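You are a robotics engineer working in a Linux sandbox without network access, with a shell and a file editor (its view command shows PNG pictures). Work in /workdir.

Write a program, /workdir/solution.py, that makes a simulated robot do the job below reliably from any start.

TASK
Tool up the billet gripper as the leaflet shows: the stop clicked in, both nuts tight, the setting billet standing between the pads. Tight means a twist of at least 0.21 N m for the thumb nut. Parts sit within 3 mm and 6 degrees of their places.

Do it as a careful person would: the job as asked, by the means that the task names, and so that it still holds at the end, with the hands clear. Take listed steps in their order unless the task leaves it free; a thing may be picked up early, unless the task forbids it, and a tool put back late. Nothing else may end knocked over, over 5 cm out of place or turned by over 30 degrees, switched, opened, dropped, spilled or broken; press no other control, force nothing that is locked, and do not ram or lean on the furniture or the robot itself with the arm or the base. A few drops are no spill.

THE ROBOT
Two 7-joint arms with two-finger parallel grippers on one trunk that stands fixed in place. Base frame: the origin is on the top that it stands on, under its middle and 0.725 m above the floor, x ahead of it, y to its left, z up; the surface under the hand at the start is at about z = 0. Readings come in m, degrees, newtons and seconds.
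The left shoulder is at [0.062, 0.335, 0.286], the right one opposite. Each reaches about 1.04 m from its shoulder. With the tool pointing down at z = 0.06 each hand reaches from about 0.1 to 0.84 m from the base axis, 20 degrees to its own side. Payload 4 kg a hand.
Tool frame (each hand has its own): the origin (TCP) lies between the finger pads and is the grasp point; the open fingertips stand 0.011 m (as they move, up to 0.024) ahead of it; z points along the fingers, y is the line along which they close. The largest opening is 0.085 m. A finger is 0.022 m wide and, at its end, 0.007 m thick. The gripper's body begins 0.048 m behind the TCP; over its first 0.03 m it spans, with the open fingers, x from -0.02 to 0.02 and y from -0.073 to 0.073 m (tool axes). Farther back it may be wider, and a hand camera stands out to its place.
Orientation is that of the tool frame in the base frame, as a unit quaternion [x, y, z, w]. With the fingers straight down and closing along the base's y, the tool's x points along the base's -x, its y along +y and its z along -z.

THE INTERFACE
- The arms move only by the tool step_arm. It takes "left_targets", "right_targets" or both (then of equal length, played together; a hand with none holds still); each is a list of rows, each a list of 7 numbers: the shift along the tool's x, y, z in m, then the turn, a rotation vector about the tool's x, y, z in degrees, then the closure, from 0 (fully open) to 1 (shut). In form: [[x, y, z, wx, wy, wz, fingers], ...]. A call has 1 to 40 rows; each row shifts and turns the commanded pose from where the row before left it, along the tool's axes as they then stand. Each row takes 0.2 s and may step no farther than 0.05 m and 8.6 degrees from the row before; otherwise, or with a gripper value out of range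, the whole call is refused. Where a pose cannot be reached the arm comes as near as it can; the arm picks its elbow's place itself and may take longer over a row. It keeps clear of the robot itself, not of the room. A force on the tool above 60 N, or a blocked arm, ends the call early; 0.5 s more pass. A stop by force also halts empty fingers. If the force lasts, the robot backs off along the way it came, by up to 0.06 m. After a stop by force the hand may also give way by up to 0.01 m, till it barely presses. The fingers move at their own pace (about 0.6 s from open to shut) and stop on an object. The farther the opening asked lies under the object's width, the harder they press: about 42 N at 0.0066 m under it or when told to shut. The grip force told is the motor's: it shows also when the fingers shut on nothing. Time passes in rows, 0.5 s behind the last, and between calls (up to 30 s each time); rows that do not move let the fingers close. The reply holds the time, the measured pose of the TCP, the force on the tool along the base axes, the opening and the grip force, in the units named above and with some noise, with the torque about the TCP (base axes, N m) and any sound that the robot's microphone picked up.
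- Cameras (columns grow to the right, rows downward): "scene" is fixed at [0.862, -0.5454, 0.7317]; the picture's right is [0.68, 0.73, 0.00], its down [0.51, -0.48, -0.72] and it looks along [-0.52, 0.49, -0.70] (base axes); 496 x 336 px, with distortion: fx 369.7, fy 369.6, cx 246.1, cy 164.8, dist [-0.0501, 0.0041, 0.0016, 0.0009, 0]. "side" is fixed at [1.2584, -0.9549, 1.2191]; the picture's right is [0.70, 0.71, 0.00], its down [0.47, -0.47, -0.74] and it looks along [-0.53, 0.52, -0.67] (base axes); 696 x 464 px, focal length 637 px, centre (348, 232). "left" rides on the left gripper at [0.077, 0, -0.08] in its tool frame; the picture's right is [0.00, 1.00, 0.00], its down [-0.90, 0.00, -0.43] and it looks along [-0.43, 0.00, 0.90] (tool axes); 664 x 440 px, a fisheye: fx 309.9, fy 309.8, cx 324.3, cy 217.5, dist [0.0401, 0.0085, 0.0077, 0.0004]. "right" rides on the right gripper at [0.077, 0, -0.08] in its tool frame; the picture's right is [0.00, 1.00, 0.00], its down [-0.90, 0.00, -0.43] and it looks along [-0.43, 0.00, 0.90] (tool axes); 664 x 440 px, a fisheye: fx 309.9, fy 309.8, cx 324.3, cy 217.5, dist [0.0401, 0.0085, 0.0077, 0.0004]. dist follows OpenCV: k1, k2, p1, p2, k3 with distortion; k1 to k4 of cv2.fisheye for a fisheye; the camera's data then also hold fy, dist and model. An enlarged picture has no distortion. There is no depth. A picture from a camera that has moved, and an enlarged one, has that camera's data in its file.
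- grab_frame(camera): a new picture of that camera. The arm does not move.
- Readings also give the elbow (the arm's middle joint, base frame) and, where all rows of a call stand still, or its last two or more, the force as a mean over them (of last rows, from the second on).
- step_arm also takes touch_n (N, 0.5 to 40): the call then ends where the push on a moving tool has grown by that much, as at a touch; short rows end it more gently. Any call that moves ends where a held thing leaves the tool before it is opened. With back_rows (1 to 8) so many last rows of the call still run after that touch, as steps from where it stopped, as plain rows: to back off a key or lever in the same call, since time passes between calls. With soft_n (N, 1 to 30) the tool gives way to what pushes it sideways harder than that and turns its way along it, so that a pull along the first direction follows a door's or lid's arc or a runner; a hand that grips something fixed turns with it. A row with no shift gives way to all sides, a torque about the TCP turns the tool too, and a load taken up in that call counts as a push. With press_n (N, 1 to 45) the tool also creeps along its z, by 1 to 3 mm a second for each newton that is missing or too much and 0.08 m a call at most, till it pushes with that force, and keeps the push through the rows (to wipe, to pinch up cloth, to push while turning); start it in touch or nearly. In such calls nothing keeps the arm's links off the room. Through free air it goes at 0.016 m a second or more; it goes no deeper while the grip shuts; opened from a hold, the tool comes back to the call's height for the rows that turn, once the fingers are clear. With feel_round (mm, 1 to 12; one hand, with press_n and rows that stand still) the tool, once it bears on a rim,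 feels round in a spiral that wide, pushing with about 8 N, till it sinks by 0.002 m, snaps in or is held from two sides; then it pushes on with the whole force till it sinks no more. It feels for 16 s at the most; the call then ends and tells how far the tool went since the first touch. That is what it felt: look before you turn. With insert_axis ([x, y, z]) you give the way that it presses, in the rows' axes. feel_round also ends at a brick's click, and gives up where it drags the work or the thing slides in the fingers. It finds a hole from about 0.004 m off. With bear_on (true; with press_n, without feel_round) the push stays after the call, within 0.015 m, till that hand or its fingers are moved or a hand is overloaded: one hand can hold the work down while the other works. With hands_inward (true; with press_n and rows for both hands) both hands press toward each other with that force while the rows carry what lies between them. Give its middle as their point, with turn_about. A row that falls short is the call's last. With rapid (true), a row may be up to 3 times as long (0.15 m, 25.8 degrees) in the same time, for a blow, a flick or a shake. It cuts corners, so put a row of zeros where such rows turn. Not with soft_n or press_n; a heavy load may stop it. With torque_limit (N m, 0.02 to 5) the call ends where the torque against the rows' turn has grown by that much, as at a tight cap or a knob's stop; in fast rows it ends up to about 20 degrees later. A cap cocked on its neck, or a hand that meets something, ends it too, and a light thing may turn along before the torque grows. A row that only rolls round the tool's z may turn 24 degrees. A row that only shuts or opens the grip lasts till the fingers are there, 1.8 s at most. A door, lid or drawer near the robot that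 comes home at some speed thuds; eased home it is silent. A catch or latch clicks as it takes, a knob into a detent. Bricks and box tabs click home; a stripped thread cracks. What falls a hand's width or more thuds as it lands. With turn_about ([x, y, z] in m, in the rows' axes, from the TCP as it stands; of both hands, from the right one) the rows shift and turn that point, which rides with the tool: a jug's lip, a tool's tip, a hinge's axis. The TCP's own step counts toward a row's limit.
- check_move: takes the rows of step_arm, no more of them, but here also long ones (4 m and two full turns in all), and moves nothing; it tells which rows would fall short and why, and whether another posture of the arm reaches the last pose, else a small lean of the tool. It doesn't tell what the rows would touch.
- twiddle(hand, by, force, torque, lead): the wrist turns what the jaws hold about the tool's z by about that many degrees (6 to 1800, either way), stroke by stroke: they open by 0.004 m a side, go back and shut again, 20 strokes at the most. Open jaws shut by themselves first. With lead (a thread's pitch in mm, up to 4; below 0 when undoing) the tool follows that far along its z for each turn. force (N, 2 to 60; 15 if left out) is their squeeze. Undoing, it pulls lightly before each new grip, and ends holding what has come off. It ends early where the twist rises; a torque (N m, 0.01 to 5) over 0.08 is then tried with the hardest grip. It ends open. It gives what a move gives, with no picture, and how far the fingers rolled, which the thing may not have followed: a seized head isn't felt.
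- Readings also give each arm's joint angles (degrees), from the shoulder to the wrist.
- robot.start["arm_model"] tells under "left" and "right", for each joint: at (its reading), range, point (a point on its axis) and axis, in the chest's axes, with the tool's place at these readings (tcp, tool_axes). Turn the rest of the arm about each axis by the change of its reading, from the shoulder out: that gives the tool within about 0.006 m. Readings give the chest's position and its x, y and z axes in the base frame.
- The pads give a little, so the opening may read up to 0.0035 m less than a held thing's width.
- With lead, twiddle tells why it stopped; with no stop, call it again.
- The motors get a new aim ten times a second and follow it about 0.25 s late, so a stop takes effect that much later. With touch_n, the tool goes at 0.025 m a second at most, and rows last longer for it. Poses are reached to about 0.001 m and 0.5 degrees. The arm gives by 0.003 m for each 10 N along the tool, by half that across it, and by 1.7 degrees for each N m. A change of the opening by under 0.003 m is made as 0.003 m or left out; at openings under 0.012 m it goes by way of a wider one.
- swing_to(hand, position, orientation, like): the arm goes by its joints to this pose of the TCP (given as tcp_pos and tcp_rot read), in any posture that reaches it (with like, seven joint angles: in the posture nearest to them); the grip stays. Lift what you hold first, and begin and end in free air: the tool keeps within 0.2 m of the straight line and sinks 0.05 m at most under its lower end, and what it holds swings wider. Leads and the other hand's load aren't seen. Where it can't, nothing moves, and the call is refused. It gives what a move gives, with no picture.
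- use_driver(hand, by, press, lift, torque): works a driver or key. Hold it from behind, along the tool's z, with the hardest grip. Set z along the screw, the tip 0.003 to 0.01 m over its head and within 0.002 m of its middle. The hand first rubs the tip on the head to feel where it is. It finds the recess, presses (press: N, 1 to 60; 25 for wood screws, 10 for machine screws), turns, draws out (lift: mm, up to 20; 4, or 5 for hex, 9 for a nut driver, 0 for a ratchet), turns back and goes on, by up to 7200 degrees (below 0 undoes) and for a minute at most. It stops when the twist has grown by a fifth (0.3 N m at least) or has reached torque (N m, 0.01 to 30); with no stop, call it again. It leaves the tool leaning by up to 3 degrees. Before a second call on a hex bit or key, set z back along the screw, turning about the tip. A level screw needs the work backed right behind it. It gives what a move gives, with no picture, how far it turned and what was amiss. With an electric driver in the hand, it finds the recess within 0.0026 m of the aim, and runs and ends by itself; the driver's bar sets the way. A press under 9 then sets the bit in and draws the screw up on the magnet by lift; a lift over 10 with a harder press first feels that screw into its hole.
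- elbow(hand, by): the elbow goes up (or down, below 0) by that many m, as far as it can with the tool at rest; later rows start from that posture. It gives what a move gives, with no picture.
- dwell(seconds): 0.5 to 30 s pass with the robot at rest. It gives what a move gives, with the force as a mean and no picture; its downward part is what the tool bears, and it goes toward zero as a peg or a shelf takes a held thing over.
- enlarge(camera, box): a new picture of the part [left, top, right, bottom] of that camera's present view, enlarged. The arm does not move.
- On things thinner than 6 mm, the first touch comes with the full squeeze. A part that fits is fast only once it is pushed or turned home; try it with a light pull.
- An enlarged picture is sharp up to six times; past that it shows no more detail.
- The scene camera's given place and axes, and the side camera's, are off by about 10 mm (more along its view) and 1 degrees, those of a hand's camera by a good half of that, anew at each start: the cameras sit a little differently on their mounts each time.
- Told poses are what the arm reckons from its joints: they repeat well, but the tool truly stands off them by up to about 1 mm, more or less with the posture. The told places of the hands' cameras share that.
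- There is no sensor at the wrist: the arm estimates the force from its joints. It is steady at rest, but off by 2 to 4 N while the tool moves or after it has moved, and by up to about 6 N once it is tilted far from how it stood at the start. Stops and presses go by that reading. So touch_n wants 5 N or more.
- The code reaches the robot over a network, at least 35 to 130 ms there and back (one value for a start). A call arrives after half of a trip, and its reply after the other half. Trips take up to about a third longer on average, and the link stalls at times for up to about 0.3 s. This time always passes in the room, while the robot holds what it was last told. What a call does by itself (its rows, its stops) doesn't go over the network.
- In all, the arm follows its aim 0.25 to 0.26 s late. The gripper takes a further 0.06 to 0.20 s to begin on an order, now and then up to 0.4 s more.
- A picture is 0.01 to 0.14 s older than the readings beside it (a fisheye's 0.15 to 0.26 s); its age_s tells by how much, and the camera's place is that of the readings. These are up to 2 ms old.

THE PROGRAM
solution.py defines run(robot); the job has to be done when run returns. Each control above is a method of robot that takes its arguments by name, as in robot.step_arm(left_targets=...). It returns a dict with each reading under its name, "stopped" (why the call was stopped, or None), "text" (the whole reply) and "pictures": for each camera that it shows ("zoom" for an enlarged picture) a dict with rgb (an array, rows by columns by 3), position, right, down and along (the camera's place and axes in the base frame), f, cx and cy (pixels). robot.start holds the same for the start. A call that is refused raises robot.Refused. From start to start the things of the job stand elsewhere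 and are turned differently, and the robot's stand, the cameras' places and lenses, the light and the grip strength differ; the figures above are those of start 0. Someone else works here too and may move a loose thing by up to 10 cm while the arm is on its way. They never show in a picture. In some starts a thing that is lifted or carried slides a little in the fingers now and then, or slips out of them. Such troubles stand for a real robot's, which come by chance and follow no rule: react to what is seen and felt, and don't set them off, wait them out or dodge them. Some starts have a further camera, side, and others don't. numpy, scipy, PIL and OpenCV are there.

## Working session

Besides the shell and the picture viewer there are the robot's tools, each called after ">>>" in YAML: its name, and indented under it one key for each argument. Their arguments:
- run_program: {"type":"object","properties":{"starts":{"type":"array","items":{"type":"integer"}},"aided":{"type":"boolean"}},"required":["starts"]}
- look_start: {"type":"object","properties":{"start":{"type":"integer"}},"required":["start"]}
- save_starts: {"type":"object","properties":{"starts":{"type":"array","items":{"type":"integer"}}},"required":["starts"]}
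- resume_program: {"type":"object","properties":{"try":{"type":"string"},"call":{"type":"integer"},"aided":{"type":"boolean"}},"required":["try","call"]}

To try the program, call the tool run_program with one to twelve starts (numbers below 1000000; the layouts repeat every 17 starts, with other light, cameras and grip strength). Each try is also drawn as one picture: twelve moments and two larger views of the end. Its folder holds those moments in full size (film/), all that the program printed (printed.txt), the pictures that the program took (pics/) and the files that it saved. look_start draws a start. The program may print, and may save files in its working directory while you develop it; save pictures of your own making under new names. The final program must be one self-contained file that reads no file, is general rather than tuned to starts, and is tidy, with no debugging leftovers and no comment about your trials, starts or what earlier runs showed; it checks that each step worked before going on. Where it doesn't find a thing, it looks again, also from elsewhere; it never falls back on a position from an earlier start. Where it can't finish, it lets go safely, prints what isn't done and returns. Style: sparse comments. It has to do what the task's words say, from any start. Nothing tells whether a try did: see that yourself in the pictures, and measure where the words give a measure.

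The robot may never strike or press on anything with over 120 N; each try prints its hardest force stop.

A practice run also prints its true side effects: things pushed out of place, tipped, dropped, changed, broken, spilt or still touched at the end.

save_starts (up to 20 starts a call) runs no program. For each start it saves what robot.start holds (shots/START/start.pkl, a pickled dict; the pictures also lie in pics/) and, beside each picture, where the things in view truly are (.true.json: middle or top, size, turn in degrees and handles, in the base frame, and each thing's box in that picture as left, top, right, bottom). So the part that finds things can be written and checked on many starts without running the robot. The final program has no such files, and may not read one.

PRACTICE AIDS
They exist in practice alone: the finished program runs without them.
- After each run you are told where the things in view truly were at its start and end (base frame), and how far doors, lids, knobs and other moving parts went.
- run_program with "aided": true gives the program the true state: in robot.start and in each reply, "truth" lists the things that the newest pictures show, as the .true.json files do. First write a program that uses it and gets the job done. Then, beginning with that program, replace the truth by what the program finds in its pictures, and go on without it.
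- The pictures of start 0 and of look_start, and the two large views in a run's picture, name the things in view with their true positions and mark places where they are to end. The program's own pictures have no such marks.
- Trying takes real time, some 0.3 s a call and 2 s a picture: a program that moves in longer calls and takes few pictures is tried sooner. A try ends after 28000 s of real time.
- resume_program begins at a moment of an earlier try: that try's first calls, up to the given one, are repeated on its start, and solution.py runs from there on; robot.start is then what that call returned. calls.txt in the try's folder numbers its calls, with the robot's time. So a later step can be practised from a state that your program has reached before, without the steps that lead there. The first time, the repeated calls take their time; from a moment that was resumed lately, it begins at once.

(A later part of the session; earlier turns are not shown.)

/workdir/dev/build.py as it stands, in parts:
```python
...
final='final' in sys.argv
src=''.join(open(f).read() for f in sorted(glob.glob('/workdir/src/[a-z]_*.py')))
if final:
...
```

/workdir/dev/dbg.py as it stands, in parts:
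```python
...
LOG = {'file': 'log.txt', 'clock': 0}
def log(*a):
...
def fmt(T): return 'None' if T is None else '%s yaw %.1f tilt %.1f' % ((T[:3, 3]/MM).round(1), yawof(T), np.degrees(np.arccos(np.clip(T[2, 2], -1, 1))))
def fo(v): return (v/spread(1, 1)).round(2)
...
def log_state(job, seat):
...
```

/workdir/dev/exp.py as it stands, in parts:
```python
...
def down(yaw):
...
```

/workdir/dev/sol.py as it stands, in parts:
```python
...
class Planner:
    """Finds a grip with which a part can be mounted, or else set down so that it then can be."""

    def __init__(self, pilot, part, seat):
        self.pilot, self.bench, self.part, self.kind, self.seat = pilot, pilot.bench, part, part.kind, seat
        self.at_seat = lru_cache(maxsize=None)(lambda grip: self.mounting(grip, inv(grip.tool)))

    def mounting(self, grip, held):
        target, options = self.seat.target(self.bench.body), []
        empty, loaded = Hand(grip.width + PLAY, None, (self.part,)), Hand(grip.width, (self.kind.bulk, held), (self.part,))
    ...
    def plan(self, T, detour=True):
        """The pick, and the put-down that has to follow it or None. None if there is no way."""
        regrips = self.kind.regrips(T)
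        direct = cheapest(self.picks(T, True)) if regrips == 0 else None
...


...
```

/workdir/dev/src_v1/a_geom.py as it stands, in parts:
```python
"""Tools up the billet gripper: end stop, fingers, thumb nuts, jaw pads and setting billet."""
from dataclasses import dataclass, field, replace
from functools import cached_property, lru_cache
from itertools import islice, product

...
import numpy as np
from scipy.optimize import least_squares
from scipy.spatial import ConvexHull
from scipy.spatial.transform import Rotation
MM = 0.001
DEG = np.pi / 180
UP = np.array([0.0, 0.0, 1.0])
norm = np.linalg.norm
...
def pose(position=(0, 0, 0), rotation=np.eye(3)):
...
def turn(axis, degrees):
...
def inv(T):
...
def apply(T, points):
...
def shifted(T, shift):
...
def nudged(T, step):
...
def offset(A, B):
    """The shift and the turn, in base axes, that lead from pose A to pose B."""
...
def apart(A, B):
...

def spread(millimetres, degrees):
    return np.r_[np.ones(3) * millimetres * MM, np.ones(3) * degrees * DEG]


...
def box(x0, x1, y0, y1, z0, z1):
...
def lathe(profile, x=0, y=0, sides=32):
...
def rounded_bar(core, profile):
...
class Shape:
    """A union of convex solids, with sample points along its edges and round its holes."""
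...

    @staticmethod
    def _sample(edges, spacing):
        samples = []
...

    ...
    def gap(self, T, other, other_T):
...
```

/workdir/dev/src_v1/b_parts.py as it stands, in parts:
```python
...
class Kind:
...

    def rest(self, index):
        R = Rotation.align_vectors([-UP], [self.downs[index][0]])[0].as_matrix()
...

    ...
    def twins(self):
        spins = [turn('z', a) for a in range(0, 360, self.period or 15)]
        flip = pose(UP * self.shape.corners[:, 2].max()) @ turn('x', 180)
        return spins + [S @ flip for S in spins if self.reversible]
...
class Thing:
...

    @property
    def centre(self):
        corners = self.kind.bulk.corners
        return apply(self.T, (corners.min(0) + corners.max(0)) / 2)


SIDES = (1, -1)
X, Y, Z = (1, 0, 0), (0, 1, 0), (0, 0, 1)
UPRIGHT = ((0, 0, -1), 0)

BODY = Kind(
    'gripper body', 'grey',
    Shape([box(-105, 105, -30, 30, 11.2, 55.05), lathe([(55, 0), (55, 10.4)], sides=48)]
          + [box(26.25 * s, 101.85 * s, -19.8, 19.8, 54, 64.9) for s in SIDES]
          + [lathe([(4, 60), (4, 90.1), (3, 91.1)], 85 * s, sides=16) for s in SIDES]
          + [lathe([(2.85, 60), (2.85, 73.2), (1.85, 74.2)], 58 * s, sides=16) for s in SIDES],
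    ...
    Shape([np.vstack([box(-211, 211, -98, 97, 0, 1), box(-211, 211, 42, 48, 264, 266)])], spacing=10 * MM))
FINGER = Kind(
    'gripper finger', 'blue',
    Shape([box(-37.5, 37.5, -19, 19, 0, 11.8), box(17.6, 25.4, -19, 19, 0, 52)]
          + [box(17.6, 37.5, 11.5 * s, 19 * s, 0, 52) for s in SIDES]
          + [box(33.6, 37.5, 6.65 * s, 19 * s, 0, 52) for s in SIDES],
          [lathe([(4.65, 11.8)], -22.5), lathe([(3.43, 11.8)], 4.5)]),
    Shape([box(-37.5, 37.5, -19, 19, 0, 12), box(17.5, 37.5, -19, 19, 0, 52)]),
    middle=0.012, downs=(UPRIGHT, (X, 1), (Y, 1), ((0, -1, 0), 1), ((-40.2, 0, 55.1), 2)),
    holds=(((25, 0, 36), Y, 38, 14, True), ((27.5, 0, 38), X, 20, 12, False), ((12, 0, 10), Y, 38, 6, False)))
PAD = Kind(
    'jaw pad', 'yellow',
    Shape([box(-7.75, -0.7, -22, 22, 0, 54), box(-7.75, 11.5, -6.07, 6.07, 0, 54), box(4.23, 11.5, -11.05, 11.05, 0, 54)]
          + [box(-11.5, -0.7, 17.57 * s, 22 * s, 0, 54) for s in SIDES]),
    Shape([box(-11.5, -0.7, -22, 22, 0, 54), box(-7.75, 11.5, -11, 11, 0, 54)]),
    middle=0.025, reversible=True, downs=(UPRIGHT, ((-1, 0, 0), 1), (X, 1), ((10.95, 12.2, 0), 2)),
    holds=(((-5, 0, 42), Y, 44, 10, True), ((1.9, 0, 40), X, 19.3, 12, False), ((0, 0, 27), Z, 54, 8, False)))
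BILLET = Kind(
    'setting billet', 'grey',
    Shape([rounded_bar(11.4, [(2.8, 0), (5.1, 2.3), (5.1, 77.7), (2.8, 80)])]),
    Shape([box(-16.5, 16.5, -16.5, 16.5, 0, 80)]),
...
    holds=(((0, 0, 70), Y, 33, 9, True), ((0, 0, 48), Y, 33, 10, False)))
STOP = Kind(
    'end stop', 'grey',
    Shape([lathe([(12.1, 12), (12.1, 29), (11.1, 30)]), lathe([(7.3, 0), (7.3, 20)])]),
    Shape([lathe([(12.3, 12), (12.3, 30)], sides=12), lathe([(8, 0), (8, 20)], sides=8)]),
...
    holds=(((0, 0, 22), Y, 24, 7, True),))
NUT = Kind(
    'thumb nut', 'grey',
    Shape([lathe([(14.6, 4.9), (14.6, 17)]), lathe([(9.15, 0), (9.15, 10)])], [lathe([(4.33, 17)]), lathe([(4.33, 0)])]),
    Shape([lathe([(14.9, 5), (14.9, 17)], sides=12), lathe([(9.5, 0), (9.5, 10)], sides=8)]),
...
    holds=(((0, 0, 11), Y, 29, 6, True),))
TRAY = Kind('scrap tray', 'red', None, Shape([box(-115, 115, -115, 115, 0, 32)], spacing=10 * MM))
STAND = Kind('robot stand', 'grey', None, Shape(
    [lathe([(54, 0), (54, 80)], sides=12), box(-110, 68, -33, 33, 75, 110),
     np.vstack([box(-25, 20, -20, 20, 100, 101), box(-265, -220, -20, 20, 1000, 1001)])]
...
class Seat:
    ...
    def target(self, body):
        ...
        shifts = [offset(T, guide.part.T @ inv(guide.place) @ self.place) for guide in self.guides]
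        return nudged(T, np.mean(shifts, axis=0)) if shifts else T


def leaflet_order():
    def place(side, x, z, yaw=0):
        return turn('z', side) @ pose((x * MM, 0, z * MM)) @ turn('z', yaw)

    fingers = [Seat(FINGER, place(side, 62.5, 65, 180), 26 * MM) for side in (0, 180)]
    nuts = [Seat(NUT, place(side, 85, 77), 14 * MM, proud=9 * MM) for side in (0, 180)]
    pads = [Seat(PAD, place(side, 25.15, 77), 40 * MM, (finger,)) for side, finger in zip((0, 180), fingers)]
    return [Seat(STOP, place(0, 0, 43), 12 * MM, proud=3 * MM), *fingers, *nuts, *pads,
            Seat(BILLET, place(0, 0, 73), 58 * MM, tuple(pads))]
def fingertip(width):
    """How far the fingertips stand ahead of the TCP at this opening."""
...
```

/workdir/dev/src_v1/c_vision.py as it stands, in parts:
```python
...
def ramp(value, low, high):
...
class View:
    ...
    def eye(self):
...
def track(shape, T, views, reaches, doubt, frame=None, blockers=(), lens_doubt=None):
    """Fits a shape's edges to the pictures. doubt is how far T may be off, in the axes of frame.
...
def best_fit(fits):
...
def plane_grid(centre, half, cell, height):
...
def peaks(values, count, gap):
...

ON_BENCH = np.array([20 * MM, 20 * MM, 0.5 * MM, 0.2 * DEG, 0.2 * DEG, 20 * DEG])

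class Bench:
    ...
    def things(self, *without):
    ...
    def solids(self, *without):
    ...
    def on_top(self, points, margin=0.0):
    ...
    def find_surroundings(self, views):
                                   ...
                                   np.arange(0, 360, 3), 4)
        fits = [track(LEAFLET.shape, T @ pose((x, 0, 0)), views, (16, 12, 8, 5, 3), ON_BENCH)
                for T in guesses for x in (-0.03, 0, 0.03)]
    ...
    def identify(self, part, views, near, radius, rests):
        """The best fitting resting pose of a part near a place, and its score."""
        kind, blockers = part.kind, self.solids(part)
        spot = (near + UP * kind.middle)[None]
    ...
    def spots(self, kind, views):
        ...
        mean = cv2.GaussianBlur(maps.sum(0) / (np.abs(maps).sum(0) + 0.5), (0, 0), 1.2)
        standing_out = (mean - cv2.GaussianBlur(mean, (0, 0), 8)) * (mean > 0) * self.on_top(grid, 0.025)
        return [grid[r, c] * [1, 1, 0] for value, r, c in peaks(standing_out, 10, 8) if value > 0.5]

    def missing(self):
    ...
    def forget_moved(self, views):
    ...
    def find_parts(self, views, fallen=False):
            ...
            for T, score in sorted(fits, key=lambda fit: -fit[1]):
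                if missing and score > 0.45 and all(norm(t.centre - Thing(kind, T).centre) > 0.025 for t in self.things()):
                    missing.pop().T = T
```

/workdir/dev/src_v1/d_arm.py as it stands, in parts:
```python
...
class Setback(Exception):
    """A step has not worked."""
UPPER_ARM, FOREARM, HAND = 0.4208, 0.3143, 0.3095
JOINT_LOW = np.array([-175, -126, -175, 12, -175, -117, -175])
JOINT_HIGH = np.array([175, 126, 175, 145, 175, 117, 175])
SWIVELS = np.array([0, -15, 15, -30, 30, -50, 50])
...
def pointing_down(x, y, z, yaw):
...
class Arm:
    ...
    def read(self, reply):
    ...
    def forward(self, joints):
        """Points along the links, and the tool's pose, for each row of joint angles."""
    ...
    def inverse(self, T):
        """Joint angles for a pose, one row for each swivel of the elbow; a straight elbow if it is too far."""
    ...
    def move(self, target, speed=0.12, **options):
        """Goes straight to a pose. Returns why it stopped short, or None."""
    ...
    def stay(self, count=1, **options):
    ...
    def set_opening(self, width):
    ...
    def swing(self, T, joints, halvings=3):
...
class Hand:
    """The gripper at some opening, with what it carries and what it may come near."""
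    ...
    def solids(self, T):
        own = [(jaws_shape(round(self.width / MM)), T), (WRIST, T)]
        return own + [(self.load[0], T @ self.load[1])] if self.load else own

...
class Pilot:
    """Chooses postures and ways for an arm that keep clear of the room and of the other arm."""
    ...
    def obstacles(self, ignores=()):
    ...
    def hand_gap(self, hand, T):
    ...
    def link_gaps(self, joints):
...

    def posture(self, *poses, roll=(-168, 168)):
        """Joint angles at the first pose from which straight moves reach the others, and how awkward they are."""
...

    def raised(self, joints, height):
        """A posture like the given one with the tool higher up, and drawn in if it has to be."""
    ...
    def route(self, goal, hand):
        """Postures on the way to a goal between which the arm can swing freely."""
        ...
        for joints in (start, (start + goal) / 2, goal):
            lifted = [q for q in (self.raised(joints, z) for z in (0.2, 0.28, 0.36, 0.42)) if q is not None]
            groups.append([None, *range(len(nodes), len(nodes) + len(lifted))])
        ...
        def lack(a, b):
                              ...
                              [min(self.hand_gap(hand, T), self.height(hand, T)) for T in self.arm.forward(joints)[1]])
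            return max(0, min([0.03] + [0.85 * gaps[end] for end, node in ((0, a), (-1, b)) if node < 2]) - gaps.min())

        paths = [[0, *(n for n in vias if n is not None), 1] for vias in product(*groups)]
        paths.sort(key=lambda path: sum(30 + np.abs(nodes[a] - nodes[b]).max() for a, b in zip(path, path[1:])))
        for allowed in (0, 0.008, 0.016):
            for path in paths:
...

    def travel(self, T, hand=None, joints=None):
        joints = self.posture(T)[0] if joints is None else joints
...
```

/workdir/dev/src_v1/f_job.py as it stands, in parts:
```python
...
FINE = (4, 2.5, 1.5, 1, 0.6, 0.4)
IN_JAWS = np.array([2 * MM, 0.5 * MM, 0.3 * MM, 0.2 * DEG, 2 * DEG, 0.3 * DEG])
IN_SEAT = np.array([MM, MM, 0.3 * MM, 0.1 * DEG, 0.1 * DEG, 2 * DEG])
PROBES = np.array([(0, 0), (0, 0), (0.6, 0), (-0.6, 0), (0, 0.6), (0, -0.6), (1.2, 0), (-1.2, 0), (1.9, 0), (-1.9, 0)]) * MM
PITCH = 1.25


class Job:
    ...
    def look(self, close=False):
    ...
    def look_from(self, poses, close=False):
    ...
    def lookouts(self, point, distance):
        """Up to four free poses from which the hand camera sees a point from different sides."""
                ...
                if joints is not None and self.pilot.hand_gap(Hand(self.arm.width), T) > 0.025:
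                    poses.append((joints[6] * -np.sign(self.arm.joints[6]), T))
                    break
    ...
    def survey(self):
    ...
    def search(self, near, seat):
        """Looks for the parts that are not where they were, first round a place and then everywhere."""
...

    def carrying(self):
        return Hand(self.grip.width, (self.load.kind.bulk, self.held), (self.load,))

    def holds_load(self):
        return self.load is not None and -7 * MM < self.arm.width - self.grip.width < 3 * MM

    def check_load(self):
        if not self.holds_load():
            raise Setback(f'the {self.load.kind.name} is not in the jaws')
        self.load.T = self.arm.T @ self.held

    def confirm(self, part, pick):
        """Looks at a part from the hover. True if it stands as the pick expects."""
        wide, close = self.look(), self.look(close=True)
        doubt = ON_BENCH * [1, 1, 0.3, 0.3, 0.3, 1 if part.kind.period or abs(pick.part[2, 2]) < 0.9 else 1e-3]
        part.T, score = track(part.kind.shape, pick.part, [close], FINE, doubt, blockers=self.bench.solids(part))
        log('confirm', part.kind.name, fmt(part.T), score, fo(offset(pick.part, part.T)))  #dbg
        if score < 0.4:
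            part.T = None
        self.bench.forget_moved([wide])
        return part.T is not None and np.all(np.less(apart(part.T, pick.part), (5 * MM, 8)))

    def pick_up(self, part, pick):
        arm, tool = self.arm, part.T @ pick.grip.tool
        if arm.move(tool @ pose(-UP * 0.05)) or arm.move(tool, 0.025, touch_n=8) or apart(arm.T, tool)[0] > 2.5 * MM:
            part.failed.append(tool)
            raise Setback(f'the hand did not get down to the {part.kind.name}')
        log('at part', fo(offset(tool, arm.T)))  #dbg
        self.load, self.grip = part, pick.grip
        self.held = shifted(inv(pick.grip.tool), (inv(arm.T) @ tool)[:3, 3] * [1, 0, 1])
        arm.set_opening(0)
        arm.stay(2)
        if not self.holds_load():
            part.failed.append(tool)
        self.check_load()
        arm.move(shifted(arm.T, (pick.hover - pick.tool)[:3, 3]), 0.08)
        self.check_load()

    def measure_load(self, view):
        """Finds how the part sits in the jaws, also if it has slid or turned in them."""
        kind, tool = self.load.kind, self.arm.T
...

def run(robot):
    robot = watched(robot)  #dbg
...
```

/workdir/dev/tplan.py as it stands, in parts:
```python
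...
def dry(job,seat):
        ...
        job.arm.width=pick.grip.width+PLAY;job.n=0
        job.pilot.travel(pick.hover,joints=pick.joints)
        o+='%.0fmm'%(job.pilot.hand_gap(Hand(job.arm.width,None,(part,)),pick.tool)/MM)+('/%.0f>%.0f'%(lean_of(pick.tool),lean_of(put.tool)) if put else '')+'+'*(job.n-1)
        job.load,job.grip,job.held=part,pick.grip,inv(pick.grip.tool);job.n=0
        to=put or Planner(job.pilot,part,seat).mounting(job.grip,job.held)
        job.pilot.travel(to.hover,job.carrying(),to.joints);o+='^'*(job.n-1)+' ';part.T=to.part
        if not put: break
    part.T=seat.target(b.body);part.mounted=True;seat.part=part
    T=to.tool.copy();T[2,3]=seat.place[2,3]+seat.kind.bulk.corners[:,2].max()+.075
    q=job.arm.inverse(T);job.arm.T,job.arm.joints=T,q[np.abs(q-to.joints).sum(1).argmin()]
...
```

```bash
cd /workdir && python - <<'E'
def sub(f,*pairs):
    s=open('/workdir/src/'+f).read()
    for a,b in pairs:
        if isinstance(a,tuple): a=s[s.index(a[0]):s.index(a[1],s.index(a[0]))]
        assert a in s,(f,a)
        s=s.replace(a,b)
    open('/workdir/src/'+f,'w').write(s)
import inspect
open('/workdir/dev/ed.py','w').write('''def sub(f,*pairs):
    s=open('/workdir/src/'+f).read()
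    for a,b in pairs:
        if isinstance(a,tuple): a=s[s.index(a[0]):s.index(a[1],s.index(a[0])) if a[1] else None]
        assert a in s,(f,a)
        s=s.replace(a,b)
    open('/workdir/src/'+f,'w').write(s)
''')
sub('b_parts.py',
(("FINGER = Kind(","TRAY = Kind"),'''FINGER = Kind(
    'gripper finger', 'blue',
    Shape([box(-37.6, 37.6, -19, 19, 0, 11.7), box(17.6, 25.5, -19, 19, 0, 51.6)]
          + [box(17.6, 37.6, 11.5 * s, 19 * s, 0, 51.6) for s in SIDES]
          + [box(33.6, 37.6, 6.7 * s, 19 * s, 0, 51.6) for s in SIDES],
          [lathe([(r, z)], x) for x, r in ((-22.65, 4.5), (4.4, 3.35)) for z in (0, 11.7)]),
    Shape([box(-37.5, 37.5, -19, 19, 0, 12), box(17.5, 37.5, -19, 19, 0, 52)]),
    middle=0.012, downs=(UPRIGHT, (X, 1), (Y, 1), ((0, -1, 0), 1), ((-40, 0, 55), 2)),
    holds=(((25, 0, 36), Y, 38, 14, True), ((8, 0, 10), Y, 38, 6, False), ((-10, 0, 10), Y, 38, 6, False),
           *(((27.5, y, 38), X, 20, 12, False) for y in (0, 10, -10))))
PAD = Kind(
    'jaw pad', 'yellow',
    Shape([box(-7.75, -0.7, -22, 22, 0, 53.5), box(-7.75, 11.5, -6.1, 6.1, 0, 53.5), box(4.2, 11.5, -11.1, 11.1, 0, 53.5)]
          + [box(-11.5, -0.7, 17.75 * s, 22 * s, 0, 53.5) for s in SIDES]),
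    Shape([box(-11.5, -0.7, -22, 22, 0, 54), box(-7.75, 11.5, -11, 11, 0, 54)]),
    middle=0.025, reversible=True, downs=(UPRIGHT, ((-1, 0, 0), 1), (X, 1), ((10.9, 12.2, 0), 2)),
    holds=(((-5, 0, 42), Y, 44, 10, True), ((-5, 0, 27), Y, 44, 6, False), ((0, 0, 27), Z, 54, 8, False),
           *(((1.9, y, 40), X, 19.3, 12, False) for y in (0, 4, -4))))
BILLET = Kind(
    'setting billet', 'grey',
    Shape([rounded_bar(11.1, [(3.15, 0), (5.45, 2.3), (5.45, 77.7), (3.15, 80)])]),
    Shape([box(-16.5, 16.5, -16.5, 16.5, 0, 80)]),
    middle=0.03, period=90, reversible=True, downs=(UPRIGHT, (X, 1)),
    holds=(((0, 0, 70), Y, 33, 9, True), ((0, 0, 48), Y, 33, 10, False)))
STOP = Kind(
    'end stop', 'grey',
    Shape([lathe([(12.1, 12), (12.1, 29), (11.1, 30)]), lathe([(7.3, 0), (7.3, 20)])]),
    Shape([lathe([(12.3, 12), (12.3, 30)], sides=12), lathe([(8, 0), (8, 20)], sides=8)]),
    middle=0.022, period=0, downs=(UPRIGHT, (X, 1), (Z, 2)),
    holds=(((0, 0, 22), Y, 24, 7, True),))
NUT = Kind(
    'thumb nut', 'grey',
    Shape([lathe([(14.65, 5.1), (14.65, 17)]), lathe([(9.15, 0), (9.15, 10)])], [lathe([(4.2, z)]) for z in (0, 17)]),
    Shape([lathe([(14.9, 5), (14.9, 17)], sides=12), lathe([(9.5, 0), (9.5, 10)], sides=8)]),
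    middle=0.016, period=0, downs=(UPRIGHT, (X, 1), (Z, 2)),
    holds=(((0, 0, 11), Y, 29, 7.5, True),))
'''),
("""    def rest(self, index):""","""    @property
    def centre(self):
        return (self.bulk.corners.min(0) + self.bulk.corners.max(0)) / 2

    @property
    def height(self):
        return self.shape.corners[:, 2].max()

    def rest(self, index):"""),
("pose(UP * self.shape.corners[:, 2].max())","pose(UP * self.height)"),
("""        corners = self.kind.bulk.corners
        return apply(self.T, (corners.min(0) + corners.max(0)) / 2)""","""        return apply(self.T, self.kind.centre)"""),
("proud=9 * MM","proud=8.5 * MM"),("proud=3 * MM","proud=2 * MM"),
)
sub('c_vision.py',
("ON_BENCH = np.array([20 * MM, 20 * MM, 0.5 * MM, 0.2 * DEG, 0.2 * DEG, 20 * DEG])","ON_BENCH = np.array([20 * MM, 20 * MM, 0.3 * MM, 0.02 * DEG, 0.02 * DEG, 20 * DEG])"),
("""    @staticmethod
    def grid(""","""    def screens(self, *without):
        return [(t.kind.shape if t in self.parts or t is self.body else t.kind.bulk, t.T) for t in self.things(*without)]

    @staticmethod
    def grid("""),
("part.kind, self.solids(part)","part.kind, self.screens(part)"),
("(16, 12, 8, 5, 3), ON_BENCH)","(16, 12, 8, 5, 3), ON_BENCH * [1, 1, 2, 10, 10, 1])"),
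("if missing and score > 0.45 and","if missing and score > 0.5 and"),
("* self.on_top(grid, 0.025)\n","* self.on_top(grid, 0.025)\n        standing_out[norm(grid - self.body.centre, axis=2) > 0.58] = 0\n"),
)
sub('d_arm.py',
("for z in (0.2, 0.28, 0.36, 0.42))","for z in (0.15, 0.19, 0.23, 0.28, 0.35, 0.42))"),
("min([0.03] + [0.85 * gaps[end]","min([0.022] + [0.8 * gaps[end]"),
("for allowed in (0, 0.008, 0.016):","for allowed in (0, 0.006, 0.012):"),
("30 + np.abs(nodes[a] - nodes[b]).max()","15 + norm((nodes[a] - nodes[b]) * [1, 2, 1, 2, 1, 1, 0.3])"),
)
E
cat > src/e_grips.py <<'E'


# ---------------------------------------------------------------- choosing grips

PLAY = 11 * MM    # by how much the jaws open beyond a part


@dataclass(eq=False)
class Grip:
    tool: np.ndarray    # in the part's frame
    width: float
    slack: float        # how far the fingertips may stay short of that
    mounts: bool
    cost: float


@dataclass(eq=False)
class Approach:
    """The tool's pose at a part, and the poses in free air from which it goes there straight, empty and loaded."""
    part: np.ndarray
    tool: np.ndarray
    empty: np.ndarray
    loaded: np.ndarray
    joints: np.ndarray    # at these three poses
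    grip: Grip
    cost: float


@lru_cache(maxsize=None)
def grips_for(kind):
    grips = []
    rolls = (0, 180) if kind.period == 360 else (0,)
    for (rank, (middle, axis, width, depth, fit)), roll, lean in product(enumerate(kind.holds), rolls, range(-180, 180, 15)):
        y, z = np.array(axis), np.array(X) if axis == Z else -UP
        tool = pose(np.array(middle) * MM, np.c_[np.cross(y, z), y, z]) @ turn('y', lean) @ turn('z', roll)
        tool = tool @ pose(UP * (depth * MM - fingertip(width * MM)))
        if all(shape.gap(T, kind.shape, np.eye(4)) > 2 * MM for shape, T in Hand(width * MM + PLAY).solids(tool)):
            grips.append(Grip(tool, width * MM, (depth + 5) * MM, fit and abs(lean) <= 30, (not fit) + 0.1 * rank))
    return grips


def lean_of(tool):
    return np.arccos(np.clip(-tool[2, 2], -1, 1)) / DEG


def cheapest(approaches):
    return min(filter(None, approaches), key=lambda a: a.cost, default=None)


def above_bench(grip, part):
    """The grip, drawn back until the hand clears the bench at this pose of the part."""
    tool = part @ grip.tool
    if lean_of(tool) > 62:
        return None
    back = (Pilot.height(Hand(grip.width + PLAY), tool @ pose(UP * 1.5 * MM)) - 2.5 * MM) / tool[2, 2]
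    if back <= 0:
        return grip
    if back < grip.slack:
        return replace(grip, tool=grip.tool @ pose(-UP * back), slack=grip.slack - back, cost=grip.cost + 100 * back)
    return None


class Planner:
    """Finds a grip with which a part can be mounted, or else set down so that it then can be."""

    def __init__(self, pilot, part, seat):
        self.pilot, self.bench, self.part, self.kind, self.seat = pilot, pilot.bench, part, part.kind, seat
        self.mountings = {}

    def hands(self, grip):
        return Hand(grip.width + PLAY, None, (self.part,)), Hand(grip.width, (self.kind.bulk, inv(grip.tool)), (self.part,))

    def at_seat(self, grip):
        key = grip.tool.round(4).tobytes()
        if key not in self.mountings:
            self.mountings[key] = cheapest(self._at_seat(grip))
        return self.mountings[key]

    def _at_seat(self, grip):
        target, (empty, loaded) = self.seat.target(self.bench.body), self.hands(grip)
        for part, side in product([target @ twin for twin in self.kind.twins() if twin[2, 2] > 0], SIDES):
            tool = shifted(part, UP * self.seat.proud) @ grip.tool
            beside = shifted(part @ grip.tool, UP * (self.seat.entry + 0.035) + side * 0.05 * tool[:3, 1])
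            away = tool @ pose(-UP * 0.07)
            joints, cost = self.pilot.posture(tool, away, beside)
            if joints is not None:
                low, high = self.pilot.hand_gap(empty, tool), self.pilot.hand_gap(loaded, beside)
                cost += 3 * ramp(high, 0.025, 0.005) + 3 * ramp(low, 0.003, 0) + abs(joints[0, 6]) / 150
                if low > 0 and high > 5 * MM:
                    yield Approach(part, tool, away, beside, joints, grip, cost)

    def way_out(self, hand, tool, direction, least):
        """The first pose in free air along a line from the tool's, and the gaps on the way."""
        gaps = []
        for distance in np.arange(0, 0.2, 0.015):
            T = shifted(tool, direction * distance)
            gaps.append(self.pilot.hand_gap(hand, T))
            if distance >= least and gaps[-1] > 0.02 or hand.load is None and gaps[-1] < 0:
                break
        return T, gaps

    def at_part(self, part, grip):
        tool, (empty, loaded) = part @ grip.tool, self.hands(grip)
        if self.pilot.posture(tool)[0] is None:
            return None
        away, gaps = self.way_out(empty, tool, -tool[:3, 2], 0.07)
        if min(gaps) < 1.5 * MM:
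            return None
        lifted, room = self.way_out(loaded, tool, UP, 0.04)
        joints, cost = self.pilot.posture(tool, away, lifted)
        cost += grip.cost + (lean_of(tool) / 25) ** 2 + 4 * ramp(min(gaps), 0.012, 0) ** 2 + 5 * (min(room) < 0)
        return None if joints is None else Approach(part, tool, away, lifted, joints, grip, cost + abs(joints[0, 6]) / 200)

    def picks(self, T, mounting):
        found = []
        for twin, grip in product(self.kind.twins(), grips_for(self.kind)):
            fitted = above_bench(grip, T @ twin) if grip.mounts or not mounting else None
            pick = fitted and self.at_part(T @ twin, fitted)
            if pick:
                pick.cost += 3 * sum(within(pick.tool, failed, 20, 25) for failed in self.part.failed)
                found.append(pick)
        return sorted(found, key=lambda pick: pick.cost)

    def direct(self, T):
        best = None
        for pick in self.picks(T, True):
            if best is None or pick.cost + 0.5 < best.cost:
                mounting = self.at_seat(pick.grip)
                best = cheapest([best, mounting and replace(pick, cost=pick.cost + mounting.cost)])
        return best

    @cached_property
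    def free_spots(self):
        grid = plane_grid((0.4, 0), 0.5, 0.02, 0.01)
        room = np.min([shape.distance(apply(inv(T), grid.reshape(-1, 3))) for shape, T in self.pilot.obstacles((self.part,))], axis=0)
        reach = norm((grid - self.pilot.arm.base)[..., :2], axis=2)
        merit = np.minimum(room.reshape(reach.shape), 0.1) - 0.3 * np.maximum(np.abs(reach - 0.48) - 0.08, 0)
        merit -= 0.05 * norm(grid - self.part.centre, axis=2) + ~self.bench.on_top(grid, 0.12)
        return [grid[row, column] * [1, 1, 0] for _, row, column in peaks(merit, 3, 4)]

    def put_downs(self, grip, regrips):
        rests = [self.kind.rest(i) for i, down in enumerate(self.kind.downs) if down[1] == regrips]
        for spot, rest in product(self.free_spots, rests):
            fitted = above_bench(grip, rest)
            puts = [self.at_part(pose(spot) @ turn('z', yaw) @ rest, fitted) for yaw in range(0, 360, 30) if fitted]
            yield from sorted(filter(None, puts), key=lambda put: put.cost)

    def plan(self, T, detour=True):
        """The pick, and the put-down that has to follow it or None. None if there is no way."""
        regrips = self.kind.regrips(T)
        direct = self.direct(T)
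        if direct and (regrips == 0 or direct.cost < 8):
            return direct, None
        for goal in [*range(regrips)] + [regrips] * detour:
            options = []
            for pick in self.picks(T, False):
                puts = list(islice(self.put_downs(pick.grip, goal), 6))
                options += [(fitted, put) for put in puts if (fitted := self.at_part(pick.part, put.grip))]
                if len(options) > 40:
                    break
            for pick, put in sorted(options, key=lambda option: option[0].cost + option[1].cost)[:12]:
                if self.plan(put.part, False):
                    return pick, put
        return direct and (direct, None)
E
cd dev && python - <<'E'
from ed import sub
sub('a_geom.py',("def spread(","""def within(A, B, millimetres, degrees):
    distance, angle = apart(A, B)
    return distance < millimetres * MM and angle < degrees


def spread("""))
sub('d_arm.py',
(("    def posture(self","    def raised("),'''    def posture(self, *poses):
        """Joint angles at poses that are joined by straight moves, and how awkward they are."""
        joints = np.array([self.arm.inverse(T) for T in poses])
        margin = np.minimum(joints - JOINT_LOW, JOINT_HIGH - joints).min((0, 2))
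        fit = (margin > 3) & (np.abs(joints - joints[0]).max((0, 2)) < 70)
        if not fit.any():
            return None, np.inf
        gaps = self.link_gaps(joints.reshape(-1, 7)).reshape(len(poses), -1).min(0)
        cost = np.where(fit & (gaps > 0.02), np.abs(SWIVELS) / 30 + ramp(margin, 15, 3) + 2 * ramp(gaps, 0.06, 0.02), np.inf)
        return joints[:, cost.argmin()] if cost.min() < np.inf else None, cost.min()

'''),
("JOINT_LOW = np.array([-175, -126, -175, 12, -175, -117, -175])","JOINT_LOW = np.array([-175, -126, -175, 12, -170, 8, -171])"),
("JOINT_HIGH = np.array([175, 126, 175, 145, 175, 117, 175])","JOINT_HIGH = np.array([175, 126, 175, 145, 170, 117, 171])"),
(("    def travel(self",None),'''    def travel(self, T, joints=None, hand=None):
        if joints is None:
            found = self.posture(T)[0]
            if found is None:
                raise Setback('a pose is out of reach')
            joints = found[0]
        for via in self.route(joints, hand or Hand(self.arm.width)):
            self.arm.swing(self.arm.forward(via)[1][0], via)
        self.arm.swing(T, joints)
'''))
sub('f_job.py',
(("IN_JAWS =","PROBES ="),'''IN_JAWS = np.array([5 * MM, MM, MM, 0.03 * DEG, 0.03 * DEG, 0.2 * DEG])
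IN_SEAT = np.array([MM, MM, MM, 0.03 * DEG, 0.03 * DEG, 2 * DEG])
'''),
("poses.append((joints[6] *","poses.append((joints[0, 6] *"),
(("    def carrying(self)","def run(robot)"),'''    def carrying(self):
        return Hand(self.grip.width, (self.load.kind.bulk, self.held), (self.load,))

    def holds_load(self):
        return self.load is not None and -7 * MM < self.arm.width - self.grip.width < 3 * MM

    def check_load(self):
        if not self.holds_load():
            raise Setback(f'the {self.load.kind.name} is not in the jaws')
        self.load.T = self.arm.T @ self.held

    def confirm(self, part, pick):
        """Looks at a part from close by. True if it stands as the pick expects."""
        kind, views, screens = part.kind, [self.look(), self.look(close=True)], self.bench.screens(part)
        doubt = ON_BENCH * [1, 1, 0.5, 1, 1, 1 if kind.period or abs(pick.part[2, 2]) < 0.99 else 1e-3]
        T, score = track(kind.shape, pick.part, views[1:], FINE, doubt, blockers=screens)
        log('confirm', kind.name, fmt(T), score, fo(offset(pick.part, T)))  #dbg
        if score < 0.7:
            guess = self.bench.identify(part, views, part.centre * [1, 1, 0], 0.03, range(len(kind.downs)))[0]
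            if guess is not None:
                T, score = best_fit([(T, score + 0.03), track(kind.shape, guess, views[1:], FINE, doubt, blockers=screens)])
                log('  other', fmt(T), score)  #dbg
        part.T = T if score > 0.45 else None
        self.bench.forget_moved(views[:1])
        return part.T is not None and within(part.T, pick.part, 5, 8)

    def pick_up(self, part, pick):
        arm, tool, held = self.arm, part.T @ pick.grip.tool, inv(pick.grip.tool)
        part.failed.append(tool)
        if arm.move(tool @ pose(-UP * 0.05), touch_n=10) or arm.move(tool, 0.025, touch_n=8) or not within(arm.T, tool, 3, 3):
            raise Setback(f'the hand did not get down to the {part.kind.name}')
        log('at part', fo(offset(tool, arm.T)))  #dbg
        self.load, self.grip = part, pick.grip
        arm.set_opening(0)
        arm.stay(2)
        self.held = nudged(held, offset(held, inv(arm.T) @ part.T) * [1, 0, 1, 0, 1, 0])
        self.check_load()
        arm.move(shifted(arm.T, (pick.loaded - pick.tool)[:3, 3]), 0.06)
        self.check_load()
        part.failed.pop()

    def measure_load(self, view):
        """Finds how the part sits in the jaws, also if it has slid or turned in them."""
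        kind, tool, screens = self.load.kind, self.arm.T, self.bench.screens(self.load)
        pads = tool @ pose(UP * (fingertip(self.grip.width) - 0.01))

        def fit(x, z, lean, turning):
            guess = pads @ pose((x * MM, 0, z * MM)) @ turn('y', lean) @ inv(pads) @ tool @ self.held
            doubt = IN_JAWS * [1, 1, 1, 1, 200 if turning else 1, 1 if kind.period else 0.01]
            T, score = track(kind.shape, guess, [view], FINE, doubt, pads, screens)
            return T, score - 0.06 * turning - 0.002 * (abs(x) + abs(z) + abs(lean))

        T, score = best_fit(fit(0, 0, 0, turning) for turning in (False, True))
        if score < 0.7:
            slides = product((0, 6, -6), (0, 5, 10, 15, -5), (0, 12, -12))
            T, score = best_fit(fit(x, z, lean, turning) for x, z, lean in slides for turning in {lean != 0, True})
        log('load', kind.name, score, fo(offset(self.held, inv(tool) @ T)))  #dbg
        if score < 0.3:
            raise Setback(f'the {kind.name} cannot be made out in the jaws')
        self.held, self.load.T = inv(tool) @ T, T

    def release(self):
        self.arm.set_opening(self.grip.width + PLAY)
        self.load = None

    def withdraw(self, distance):
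        self.arm.move(self.arm.T @ pose(-UP * distance), 0.08)

    def put_down(self, put):
        self.pilot.travel(put.loaded, put.joints[2], self.carrying())
        self.check_load()
        with suppress(Setback):
            self.measure_load(self.look(close=True))
        tool = put.part @ inv(self.held)
        if not self.arm.move(shifted(tool, UP * 5 * MM), 0.025, touch_n=8):
            self.arm.move(shifted(self.arm.T, -UP * 6 * MM), 0.006, touch_n=5)
        self.check_load()
        self.load.T = shifted(put.part, (self.load.T - put.part)[:3, 3] * [1, 1, 0])
        self.release()
        self.withdraw(apart(put.tool, put.empty)[0])

    def fetch(self, seat):
        """Gets a part for the seat into the jaws, in a grip that it can be mounted with."""
        for _ in range(8):
            loose = [p for p in self.bench.parts if p.kind is seat.kind and not p.mounted and p.T is not None]
            plans = [(part, *plan) for part in loose if (plan := Planner(self.pilot, part, seat).plan(part.T))]
            if not plans:
                raise Setback(f'no {seat.kind.name} can be ' + ('gripped' if loose else 'found'))
            part, pick, put = min(plans, key=lambda plan: plan[1].cost + 10 * (plan[2] is not None))
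            log('pick', part.kind.name, fmt(pick.tool), pick.cost, pick.joints[0].round(), 'put', put and fmt(put.tool))  #dbg
            self.arm.set_opening(pick.grip.width + PLAY)
            self.pilot.travel(pick.empty, pick.joints[1])
            missing = len(self.bench.missing())
            in_place = self.confirm(part, pick)
            if len(self.bench.missing()) > missing:
                self.search(pick.part[:3, 3], seat)
            elif in_place:
                self.pick_up(part, pick)
                if put is None:
                    return
                self.put_down(put)
        raise Setback(f'no good grip on the {seat.kind.name} was reached')

    def measure_body(self, view):
        """Finds the body as the arm's present posture shows it."""
        body = self.bench.body
        T, score = track(BODY.shape, body.T, [view], FINE[1:], spread(0.5, 0.02), blockers=self.bench.screens(body))
        log('body seen', score, fo(offset(body.T, T)))  #dbg
        if score > 0.4:
            change = T @ inv(body.T)
            for thing in [body] + [p for p in self.bench.parts if p.mounted]:
                thing.T = change @ thing.T

    def measure_mounted(self, seat, views):
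        """Finds a part in its seat, or standing proud of it. True if it is there."""
        part, target = seat.part, seat.target(self.bench.body)
        doubt = IN_SEAT * ([1] if part.kind.period else [0.1, 0.1, 3, 1, 1, 1e-3])

        def fit(height):
            return track(part.kind.shape, shifted(target, UP * height), views, FINE[1:], doubt, blockers=self.bench.screens(part))

        T, score = fit(0)
        if score < 0.7:
            T, score = best_fit(map(fit, np.arange(0, seat.entry, 2.5 * MM)))
        log('  mounted', part.kind.name, score, fo(offset(target, T)))  #dbg
        if score > 0.45:
            part.T = T
        return score > 0.45

    def bring_load(self, point, speed, **options):
        stopped = self.arm.move(shifted(self.arm.T, point - self.load.T[:3, 3]), speed, **options)
        self.check_load()
        log('  brought', (self.load.T[:3, 3] - point) / MM, bool(stopped))  #dbg
        return stopped

    def insert(self, seat):
        """Lines the held part up with its seat and lowers it in, feeling round if it lands on the rim."""
        part, arm = self.load, self.arm
        mounting = Planner(self.pilot, part, seat).at_seat(self.grip)
        if mounting is None:
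            raise Setback(f'the seat of the {seat.kind.name} cannot be reached')
        twin = inv(seat.target(self.bench.body)) @ mounting.part
        self.pilot.travel(mounting.loaded, mounting.joints[2], self.carrying())
        self.check_load()
        view = self.look(close=True)
        self.measure_load(view)
        self.measure_body(view)
        for guide in seat.guides:
            self.measure_mounted(guide, [view])
        target = seat.target(self.bench.body) @ twin
        for attempt, probe in enumerate(PROBES):
            if self.pilot.hand_gap(Hand(self.grip.width, None, (part,)), shifted(target, UP * seat.proud) @ inv(self.held)) < -2 * MM:
                raise Setback(f'the {seat.kind.name} has slid too far in the jaws')
            goal = target[:3, 3] + np.r_[arm.T[:2, :2] @ probe, 0]
            if attempt == 0 or apart(part.T, target)[1] > 0.8:
                arm.move(shifted(target, UP * (seat.entry + (0.02 if attempt else 0.032))) @ inv(self.held), 0.06)
                self.check_load()
            for _ in range(2):
                self.bring_load(goal + UP * (seat.entry + 10 * MM), 0.025, touch_n=8)
                self.bring_load(goal + UP * (seat.entry + 2.5 * MM), 0.012, touch_n=6)
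                if norm((part.T[:3, 3] - goal)[:2]) < 0.35 * MM:
                    break
            for force in (6, 10):
                self.bring_load(part.T[:3, 3] * [1, 1, 0] + UP * (goal[2] - 1.5 * MM), 0.008, touch_n=force)
                if not seat.proud + MM < part.T[2, 3] - goal[2] < seat.entry - 1.5 * MM:
                    break
            self.measure_load(self.look(close=True))
            log('inserted', attempt, fo(offset(target, part.T)))  #dbg
            if part.T[2, 3] - goal[2] < seat.proud + 2 * MM:
                seat.part, part.mounted, part.T = part, True, part.T @ inv(twin)
                self.release()
                return
            self.bring_load(part.T[:3, 3] * [1, 1, 0] + UP * (goal[2] + seat.entry + 15 * MM), 0.03)
            self.measure_load(self.look(close=True))
        raise Setback(f'the {seat.kind.name} does not go into its seat')

    def inspect(self, seat):
        """Looks at a mounted part, from other sides too if need be. Returns how far it stands above its place."""
        place = self.bench.body.T @ seat.place
        for view in chain([self.look(close=True)], self.look_from(self.lookouts(place[:3, 3], 0.13), close=True)):
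            self.measure_body(view)
            if self.measure_mounted(seat, [view]):
                error = offset(self.bench.body.T @ seat.place, seat.part.T)
                log('inspect', seat.kind.name, fo(error))  #dbg
                if norm(error[:2]) < 3 * MM and norm(error[3:]) < 6 * DEG:
                    return error[2]
        seat.vacate().T = None
        raise Setback(f'the {seat.kind.name} is not seen in its place')

    def centre_over(self, seat, height):
        x, y, z = seat.target(self.bench.body)[:3, 3]
        yaw = np.arctan2(-self.arm.T[0, 1], self.arm.T[1, 1]) / DEG
        if self.arm.move(pointing_down(x, y, z + height, yaw), 0.025, touch_n=12):
            raise Setback(f'the hand met something over the {seat.kind.name}')

    def stand_over(self, seat):
        point = seat.target(self.bench.body)[:3, 3]
        if norm((self.arm.T[:3, 3] - point)[:2]) > 0.04:
            poses = [pointing_down(*point + UP * 0.1, yaw) for yaw in (90, 180, 270)]
            self.pilot.travel(min(poses, key=lambda T: self.pilot.posture(T)[1]))

    def click_in(self, seat):
        """Presses the end stop home with the shut jaws."""
        arm = self.arm
        for force in (28, 40):
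            if 'snap' not in arm.heard:
                self.stand_over(seat)
                arm.set_opening(0)
                self.centre_over(seat, STOP.height + fingertip(0) + 12 * MM)
                arm.move(shifted(arm.T, -UP * 14 * MM), 0.01, touch_n=6)
                arm.stay(10, press_n=force)
                self.withdraw(0.05)
        arm.set_opening(0.05)
        if self.inspect(seat) > (2 if 'snap' in arm.heard else 0.7) * MM:
            arm.heard = ''
            raise Setback('the end stop has not clicked in')

    def twist(self, degrees, torque):
        """Turns the nut. Returns how far the jaws rolled, and whether the torque was reached."""
        reply = self.arm.read(self.robot.twiddle(hand='right', by=degrees, lead=PITCH, torque=torque))
        return reply['fingers rolled'], 'torque' in (reply['stopped'] or '')

    def tighten(self, seat):
        height = self.inspect(seat)
        self.arm.set_opening(NUT_WIDTH + PLAY)
        self.stand_over(seat)
        self.centre_over(seat, fingertip(NUT_WIDTH) + height + NUT.height + 10 * MM)
        for _ in range(5):
            self.centre_over(seat, fingertip(NUT_WIDTH) + max(7.5 * MM, height + 3 * MM))
            rolled, tight = self.twist(800, TIGHT)
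            height = max(0.0, height - rolled / 360 * PITCH * MM)
            if tight:
                break
        self.twist(20, FIRM)
        self.withdraw(0.06)
        if self.inspect(seat) > 1.2 * MM or not tight:
            raise Setback('the thumb nut is not tight')

    def mount(self, seat):
        if seat.part is None:
            self.fetch(seat)
            self.arm.heard = ''
            self.insert(seat)
            self.withdraw(0.07)
        if seat.kind is STOP:
            self.click_in(seat)
        elif seat.kind is NUT:
            self.tighten(seat)
        elif self.inspect(seat) > 2.5 * MM:
            seat.vacate()
            raise Setback(f'the {seat.kind.name} is not right down')
        seat.done = True

    def recover(self, seat):
        """Empties the hand safely and gets it into free air."""
        arm, load = self.arm, self.load
        arm.rest()
        if self.holds_load():
            self.rise(self.carrying(), UP)
            planner, grip = Planner(self.pilot, load, seat), replace(self.grip, tool=inv(self.held))
            put = next(chain(*(planner.put_downs(grip, regrips) for regrips in range(3))), None)
            if put is None:
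                raise Setback(f'there is no place to put the {load.kind.name} down')
            self.put_down(put)
        else:
            if load:
                self.release()
                load.T = None
            self.rise(Hand(arm.width), -arm.T[:3, 2])

    def rise(self, hand, direction):
        for distance in np.arange(0, 0.16, 0.02):
            T = shifted(self.arm.T, direction * distance)
            if min(self.pilot.hand_gap(hand, T), self.pilot.height(hand, T) - 0.06) > 0.025:
                break
        self.arm.move(T, 0.06)

    def work(self):
        if self.bench.body.T is None:  #dbg
          self.survey()
        for seat in self.seats:
            if seat.done: continue  #dbg
            for tries_left in reversed(range(5)):
                log_state(self, seat)  #dbg
                try:
                    self.mount(seat)
                    break
                except Setback as setback:
                    log('SETBACK', setback)  #dbg
                    if LOG.get('strict'): raise  #dbg
                    near = self.arm.T[:3, 3]
                    self.recover(seat)
                    if not tries_left:
                        raise
                    if self.bench.missing():
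                        self.search(near, seat)


'''),
("PITCH = 1.25\n","NUT_WIDTH, PITCH = 29 * MM, 1.25\nTIGHT, FIRM = 0.21, 0.3    # N m: the twist that a nut must bear, and the one it is given if the grip allows\n"))
sub('a_geom.py',("from dataclasses","from contextlib import suppress\nfrom dataclasses"),("import islice, product","import chain, islice, product"),("from scipy.optimize import least_squares\n",""))
sub('b_parts.py',("""        return nudged(T, np.mean(shifts, axis=0)) if shifts else T
""","""        return nudged(T, np.mean(shifts, axis=0)) if shifts else T

    def vacate(self):
        part, self.part, self.done = self.part, None, False
        part.mounted = False
        return part
"""))
s=open('tplan.py').read()
s=s.replace("travel(pick.hover,joints=pick.joints)","travel(pick.empty,pick.joints[1])").replace("job.n=0\n        to=put or Planner(job.pilot,part,seat).mounting(job.grip,job.held)","job.n=0;job.arm.T,job.arm.joints=pick.loaded,pick.joints[2]\n        to=put or Planner(job.pilot,part,seat).at_seat(job.grip)")
s=s.replace("travel(to.hover,job.carrying(),to.joints);","travel(to.loaded,to.joints[2],job.carrying());job.arm.T,job.arm.joints=to.empty,to.joints[1];")
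s=s.replace("if put else '')","if put else '/%.0f'%lean_of(pick.tool) if lean_of(pick.tool)>5 else '')")
s=s[:s.index("    T=to.tool.copy()")]+s[s.index("    return o"):]
open('tplan.py','w').write(s)
E
python build.py lib && (python tplan.py 0 1 2 3 4 5 6 7 8 > /tmp/a.txt 2>&1 & python tplan.py 9 10 11 12 13 14 15 16 > /tmp/b.txt 2>&1; wait; cat /tmp/a.txt /tmp/b.txt)
```

```text
0 [ 0.4  -0.07] 4 sto 44mm/15^ | fin 15mm++^ | fin 7mm/15>15+ 65mm^ | nut 14mm/15+^^ | nut 13mm+^^ | pad 11mm^ | pad 13mm^ | bil 99mm+  swing 160s cpu 17s
1 [ 0.4  -0.07] 4 sto 22mm/15+^ | fin 78mm | fin 55mm/15+^ | nut 24mm/15+^ | nut 16mm/15+ | pad 33mm^ | pad 11mm/0>0+^ 23mm^ | bil 28mm/15^^  swing 149s cpu 15s
2 [0.23 0.05] 4 sto 12mm | fin 49mm | fin 3mm/15+^ | nut 28mm/15+^ | nut 15mm/15+ | pad 11mm+^ | pad 8mm+^ | bil 55mm/15^  swing 137s cpu 12s
3 [ 0.5  -0.07] 4 sto 50mm/15^ | fin 14mm++ | fin 70mm/15>15++^ 54mm | nut 8mm/15+ | nut 4mm/15++^ | pad 12mm/15^ | pad 15mm+^ | bil 51mm+^  swing 125s cpu 16s
4 [0.18 0.  ] 4 sto 47mm+ | fin 30mm | fin 14mm^^ | nut 17mm+^ | nut 16mm/15+^ | pad 11mm/15+^^ | pad 2mm/15+^ | bil 63mm/15^  swing 144s cpu 10s
5 [ 0.5  -0.07] 4 sto 39mm^ | fin 52mm/15^ | fin 24mm/30>30^ 31mm | nut 22mm/15+^ | nut 5mm/15++ | pad 29mm/15^ | pad 8mm^ | bil 73mm+^  swing 145s cpu 17s
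6 [ 0.5  -0.07] 4 sto 15mm/15^ | fin 15mm++^ | fin 11mm^ | nut 11mm/15+^ | nut 36mm/15+^ | pad 49mm/15+^ | pad 15mm+^ | bil 53mm/30^^  swing 138s cpu 10s
7 [ 0.5  -0.07] 4 sto 47mm/15^ | fin 16mm/15++^ | fin 22mm+^ | nut 13mm+ | nut 16mm+^ | pad 29mm^ | pad 5mm+^ | bil 64mm/15+^  swing 142s cpu 11s
8 [ 0.5  -0.07] 4 sto 20mm^ | fin 51mm/15+ | fin 18mm+^ | nut 50mm/15+^ | nut 9mm+^ | pad 46mm/15+ | pad 7mm+ | bil 64mm/15++^  swing 124s cpu 13s
9 [ 0.5  -0.07] 4 sto 34mm^ | fin 47mm/15^^ | fin 7mm+ | nut 27mm/15^ | nut 24mm/15+^ | pad 37mm^ | pad 7mm/15+^ | bil 66mm/15+  swing 148s cpu 14s
10 [ 0.5  -0.07] 4 sto 41mm^ | fin 40mm/15+^ | fin 32mm+ | nut 16mm/15+^ | nut 33mm+ | pad 10mm++^ | pad 5mm/15+^ | bil 51mm/15  swing 100s cpu 14s
11 [ 0.5  -0.07] 4 sto 44mm/15^ | fin 52mm/15^ | fin 16mm+^ | nut 15mm/15+ | nut 14mm+^ | pad 23mm^ | pad 35mm/15^ | bil 68mm/30++^  swing 128s cpu 14s
12 [0.23 0.1 ] 4 sto 13mm+^ | fin 10mm++^ | fin 20mm | nut 44mm/15+^ | nut 14mm/15 | pad 18mm^ | pad 11mm/0>0+^^ 22mm/15+++^^ | bil 10mm/15  swing 154s cpu 21s
13 [ 0.4  -0.07] 4 sto 14mm^ | fin 8mm+^ | fin 25mm+^ | nut 20mm/15^^ | nut 12mm/15+ | pad 26mm+^ | pad 8mm^ | bil 74mm++^^  swing 124s cpu 15s
14 [ 0.4  -0.07] 4 sto 23mm^ | fin 39mm/15^ | fin 5mm^ | nut 26mm+^ | nut 29mm+ | pad 14mm/15^ | pad 7mm/15^^ | bil 61mm/15+^^  swing 121s cpu 12s
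15 [ 0.4  -0.07] 4 sto 15mm^ | fin 8mm+^ | fin 18mm/15>15+^^ 29mm++^^ | nut 13mm^^ | nut 61mm/15^ | pad 38mm | pad 13mm/30+^ | bil 60mm/15+  swing 152s cpu 18s
16 [ 0.5  -0.07] 4 sto 44mm/15^ | fin 12mm/15 | fin 30mm+^ | nut 33mm/15+^ | nut 7mm/15++^ | pad 6mm/15^ | pad 29mm/0>0 51mm/15^ | bil 62mm/15  swing 136s cpu 17s
```

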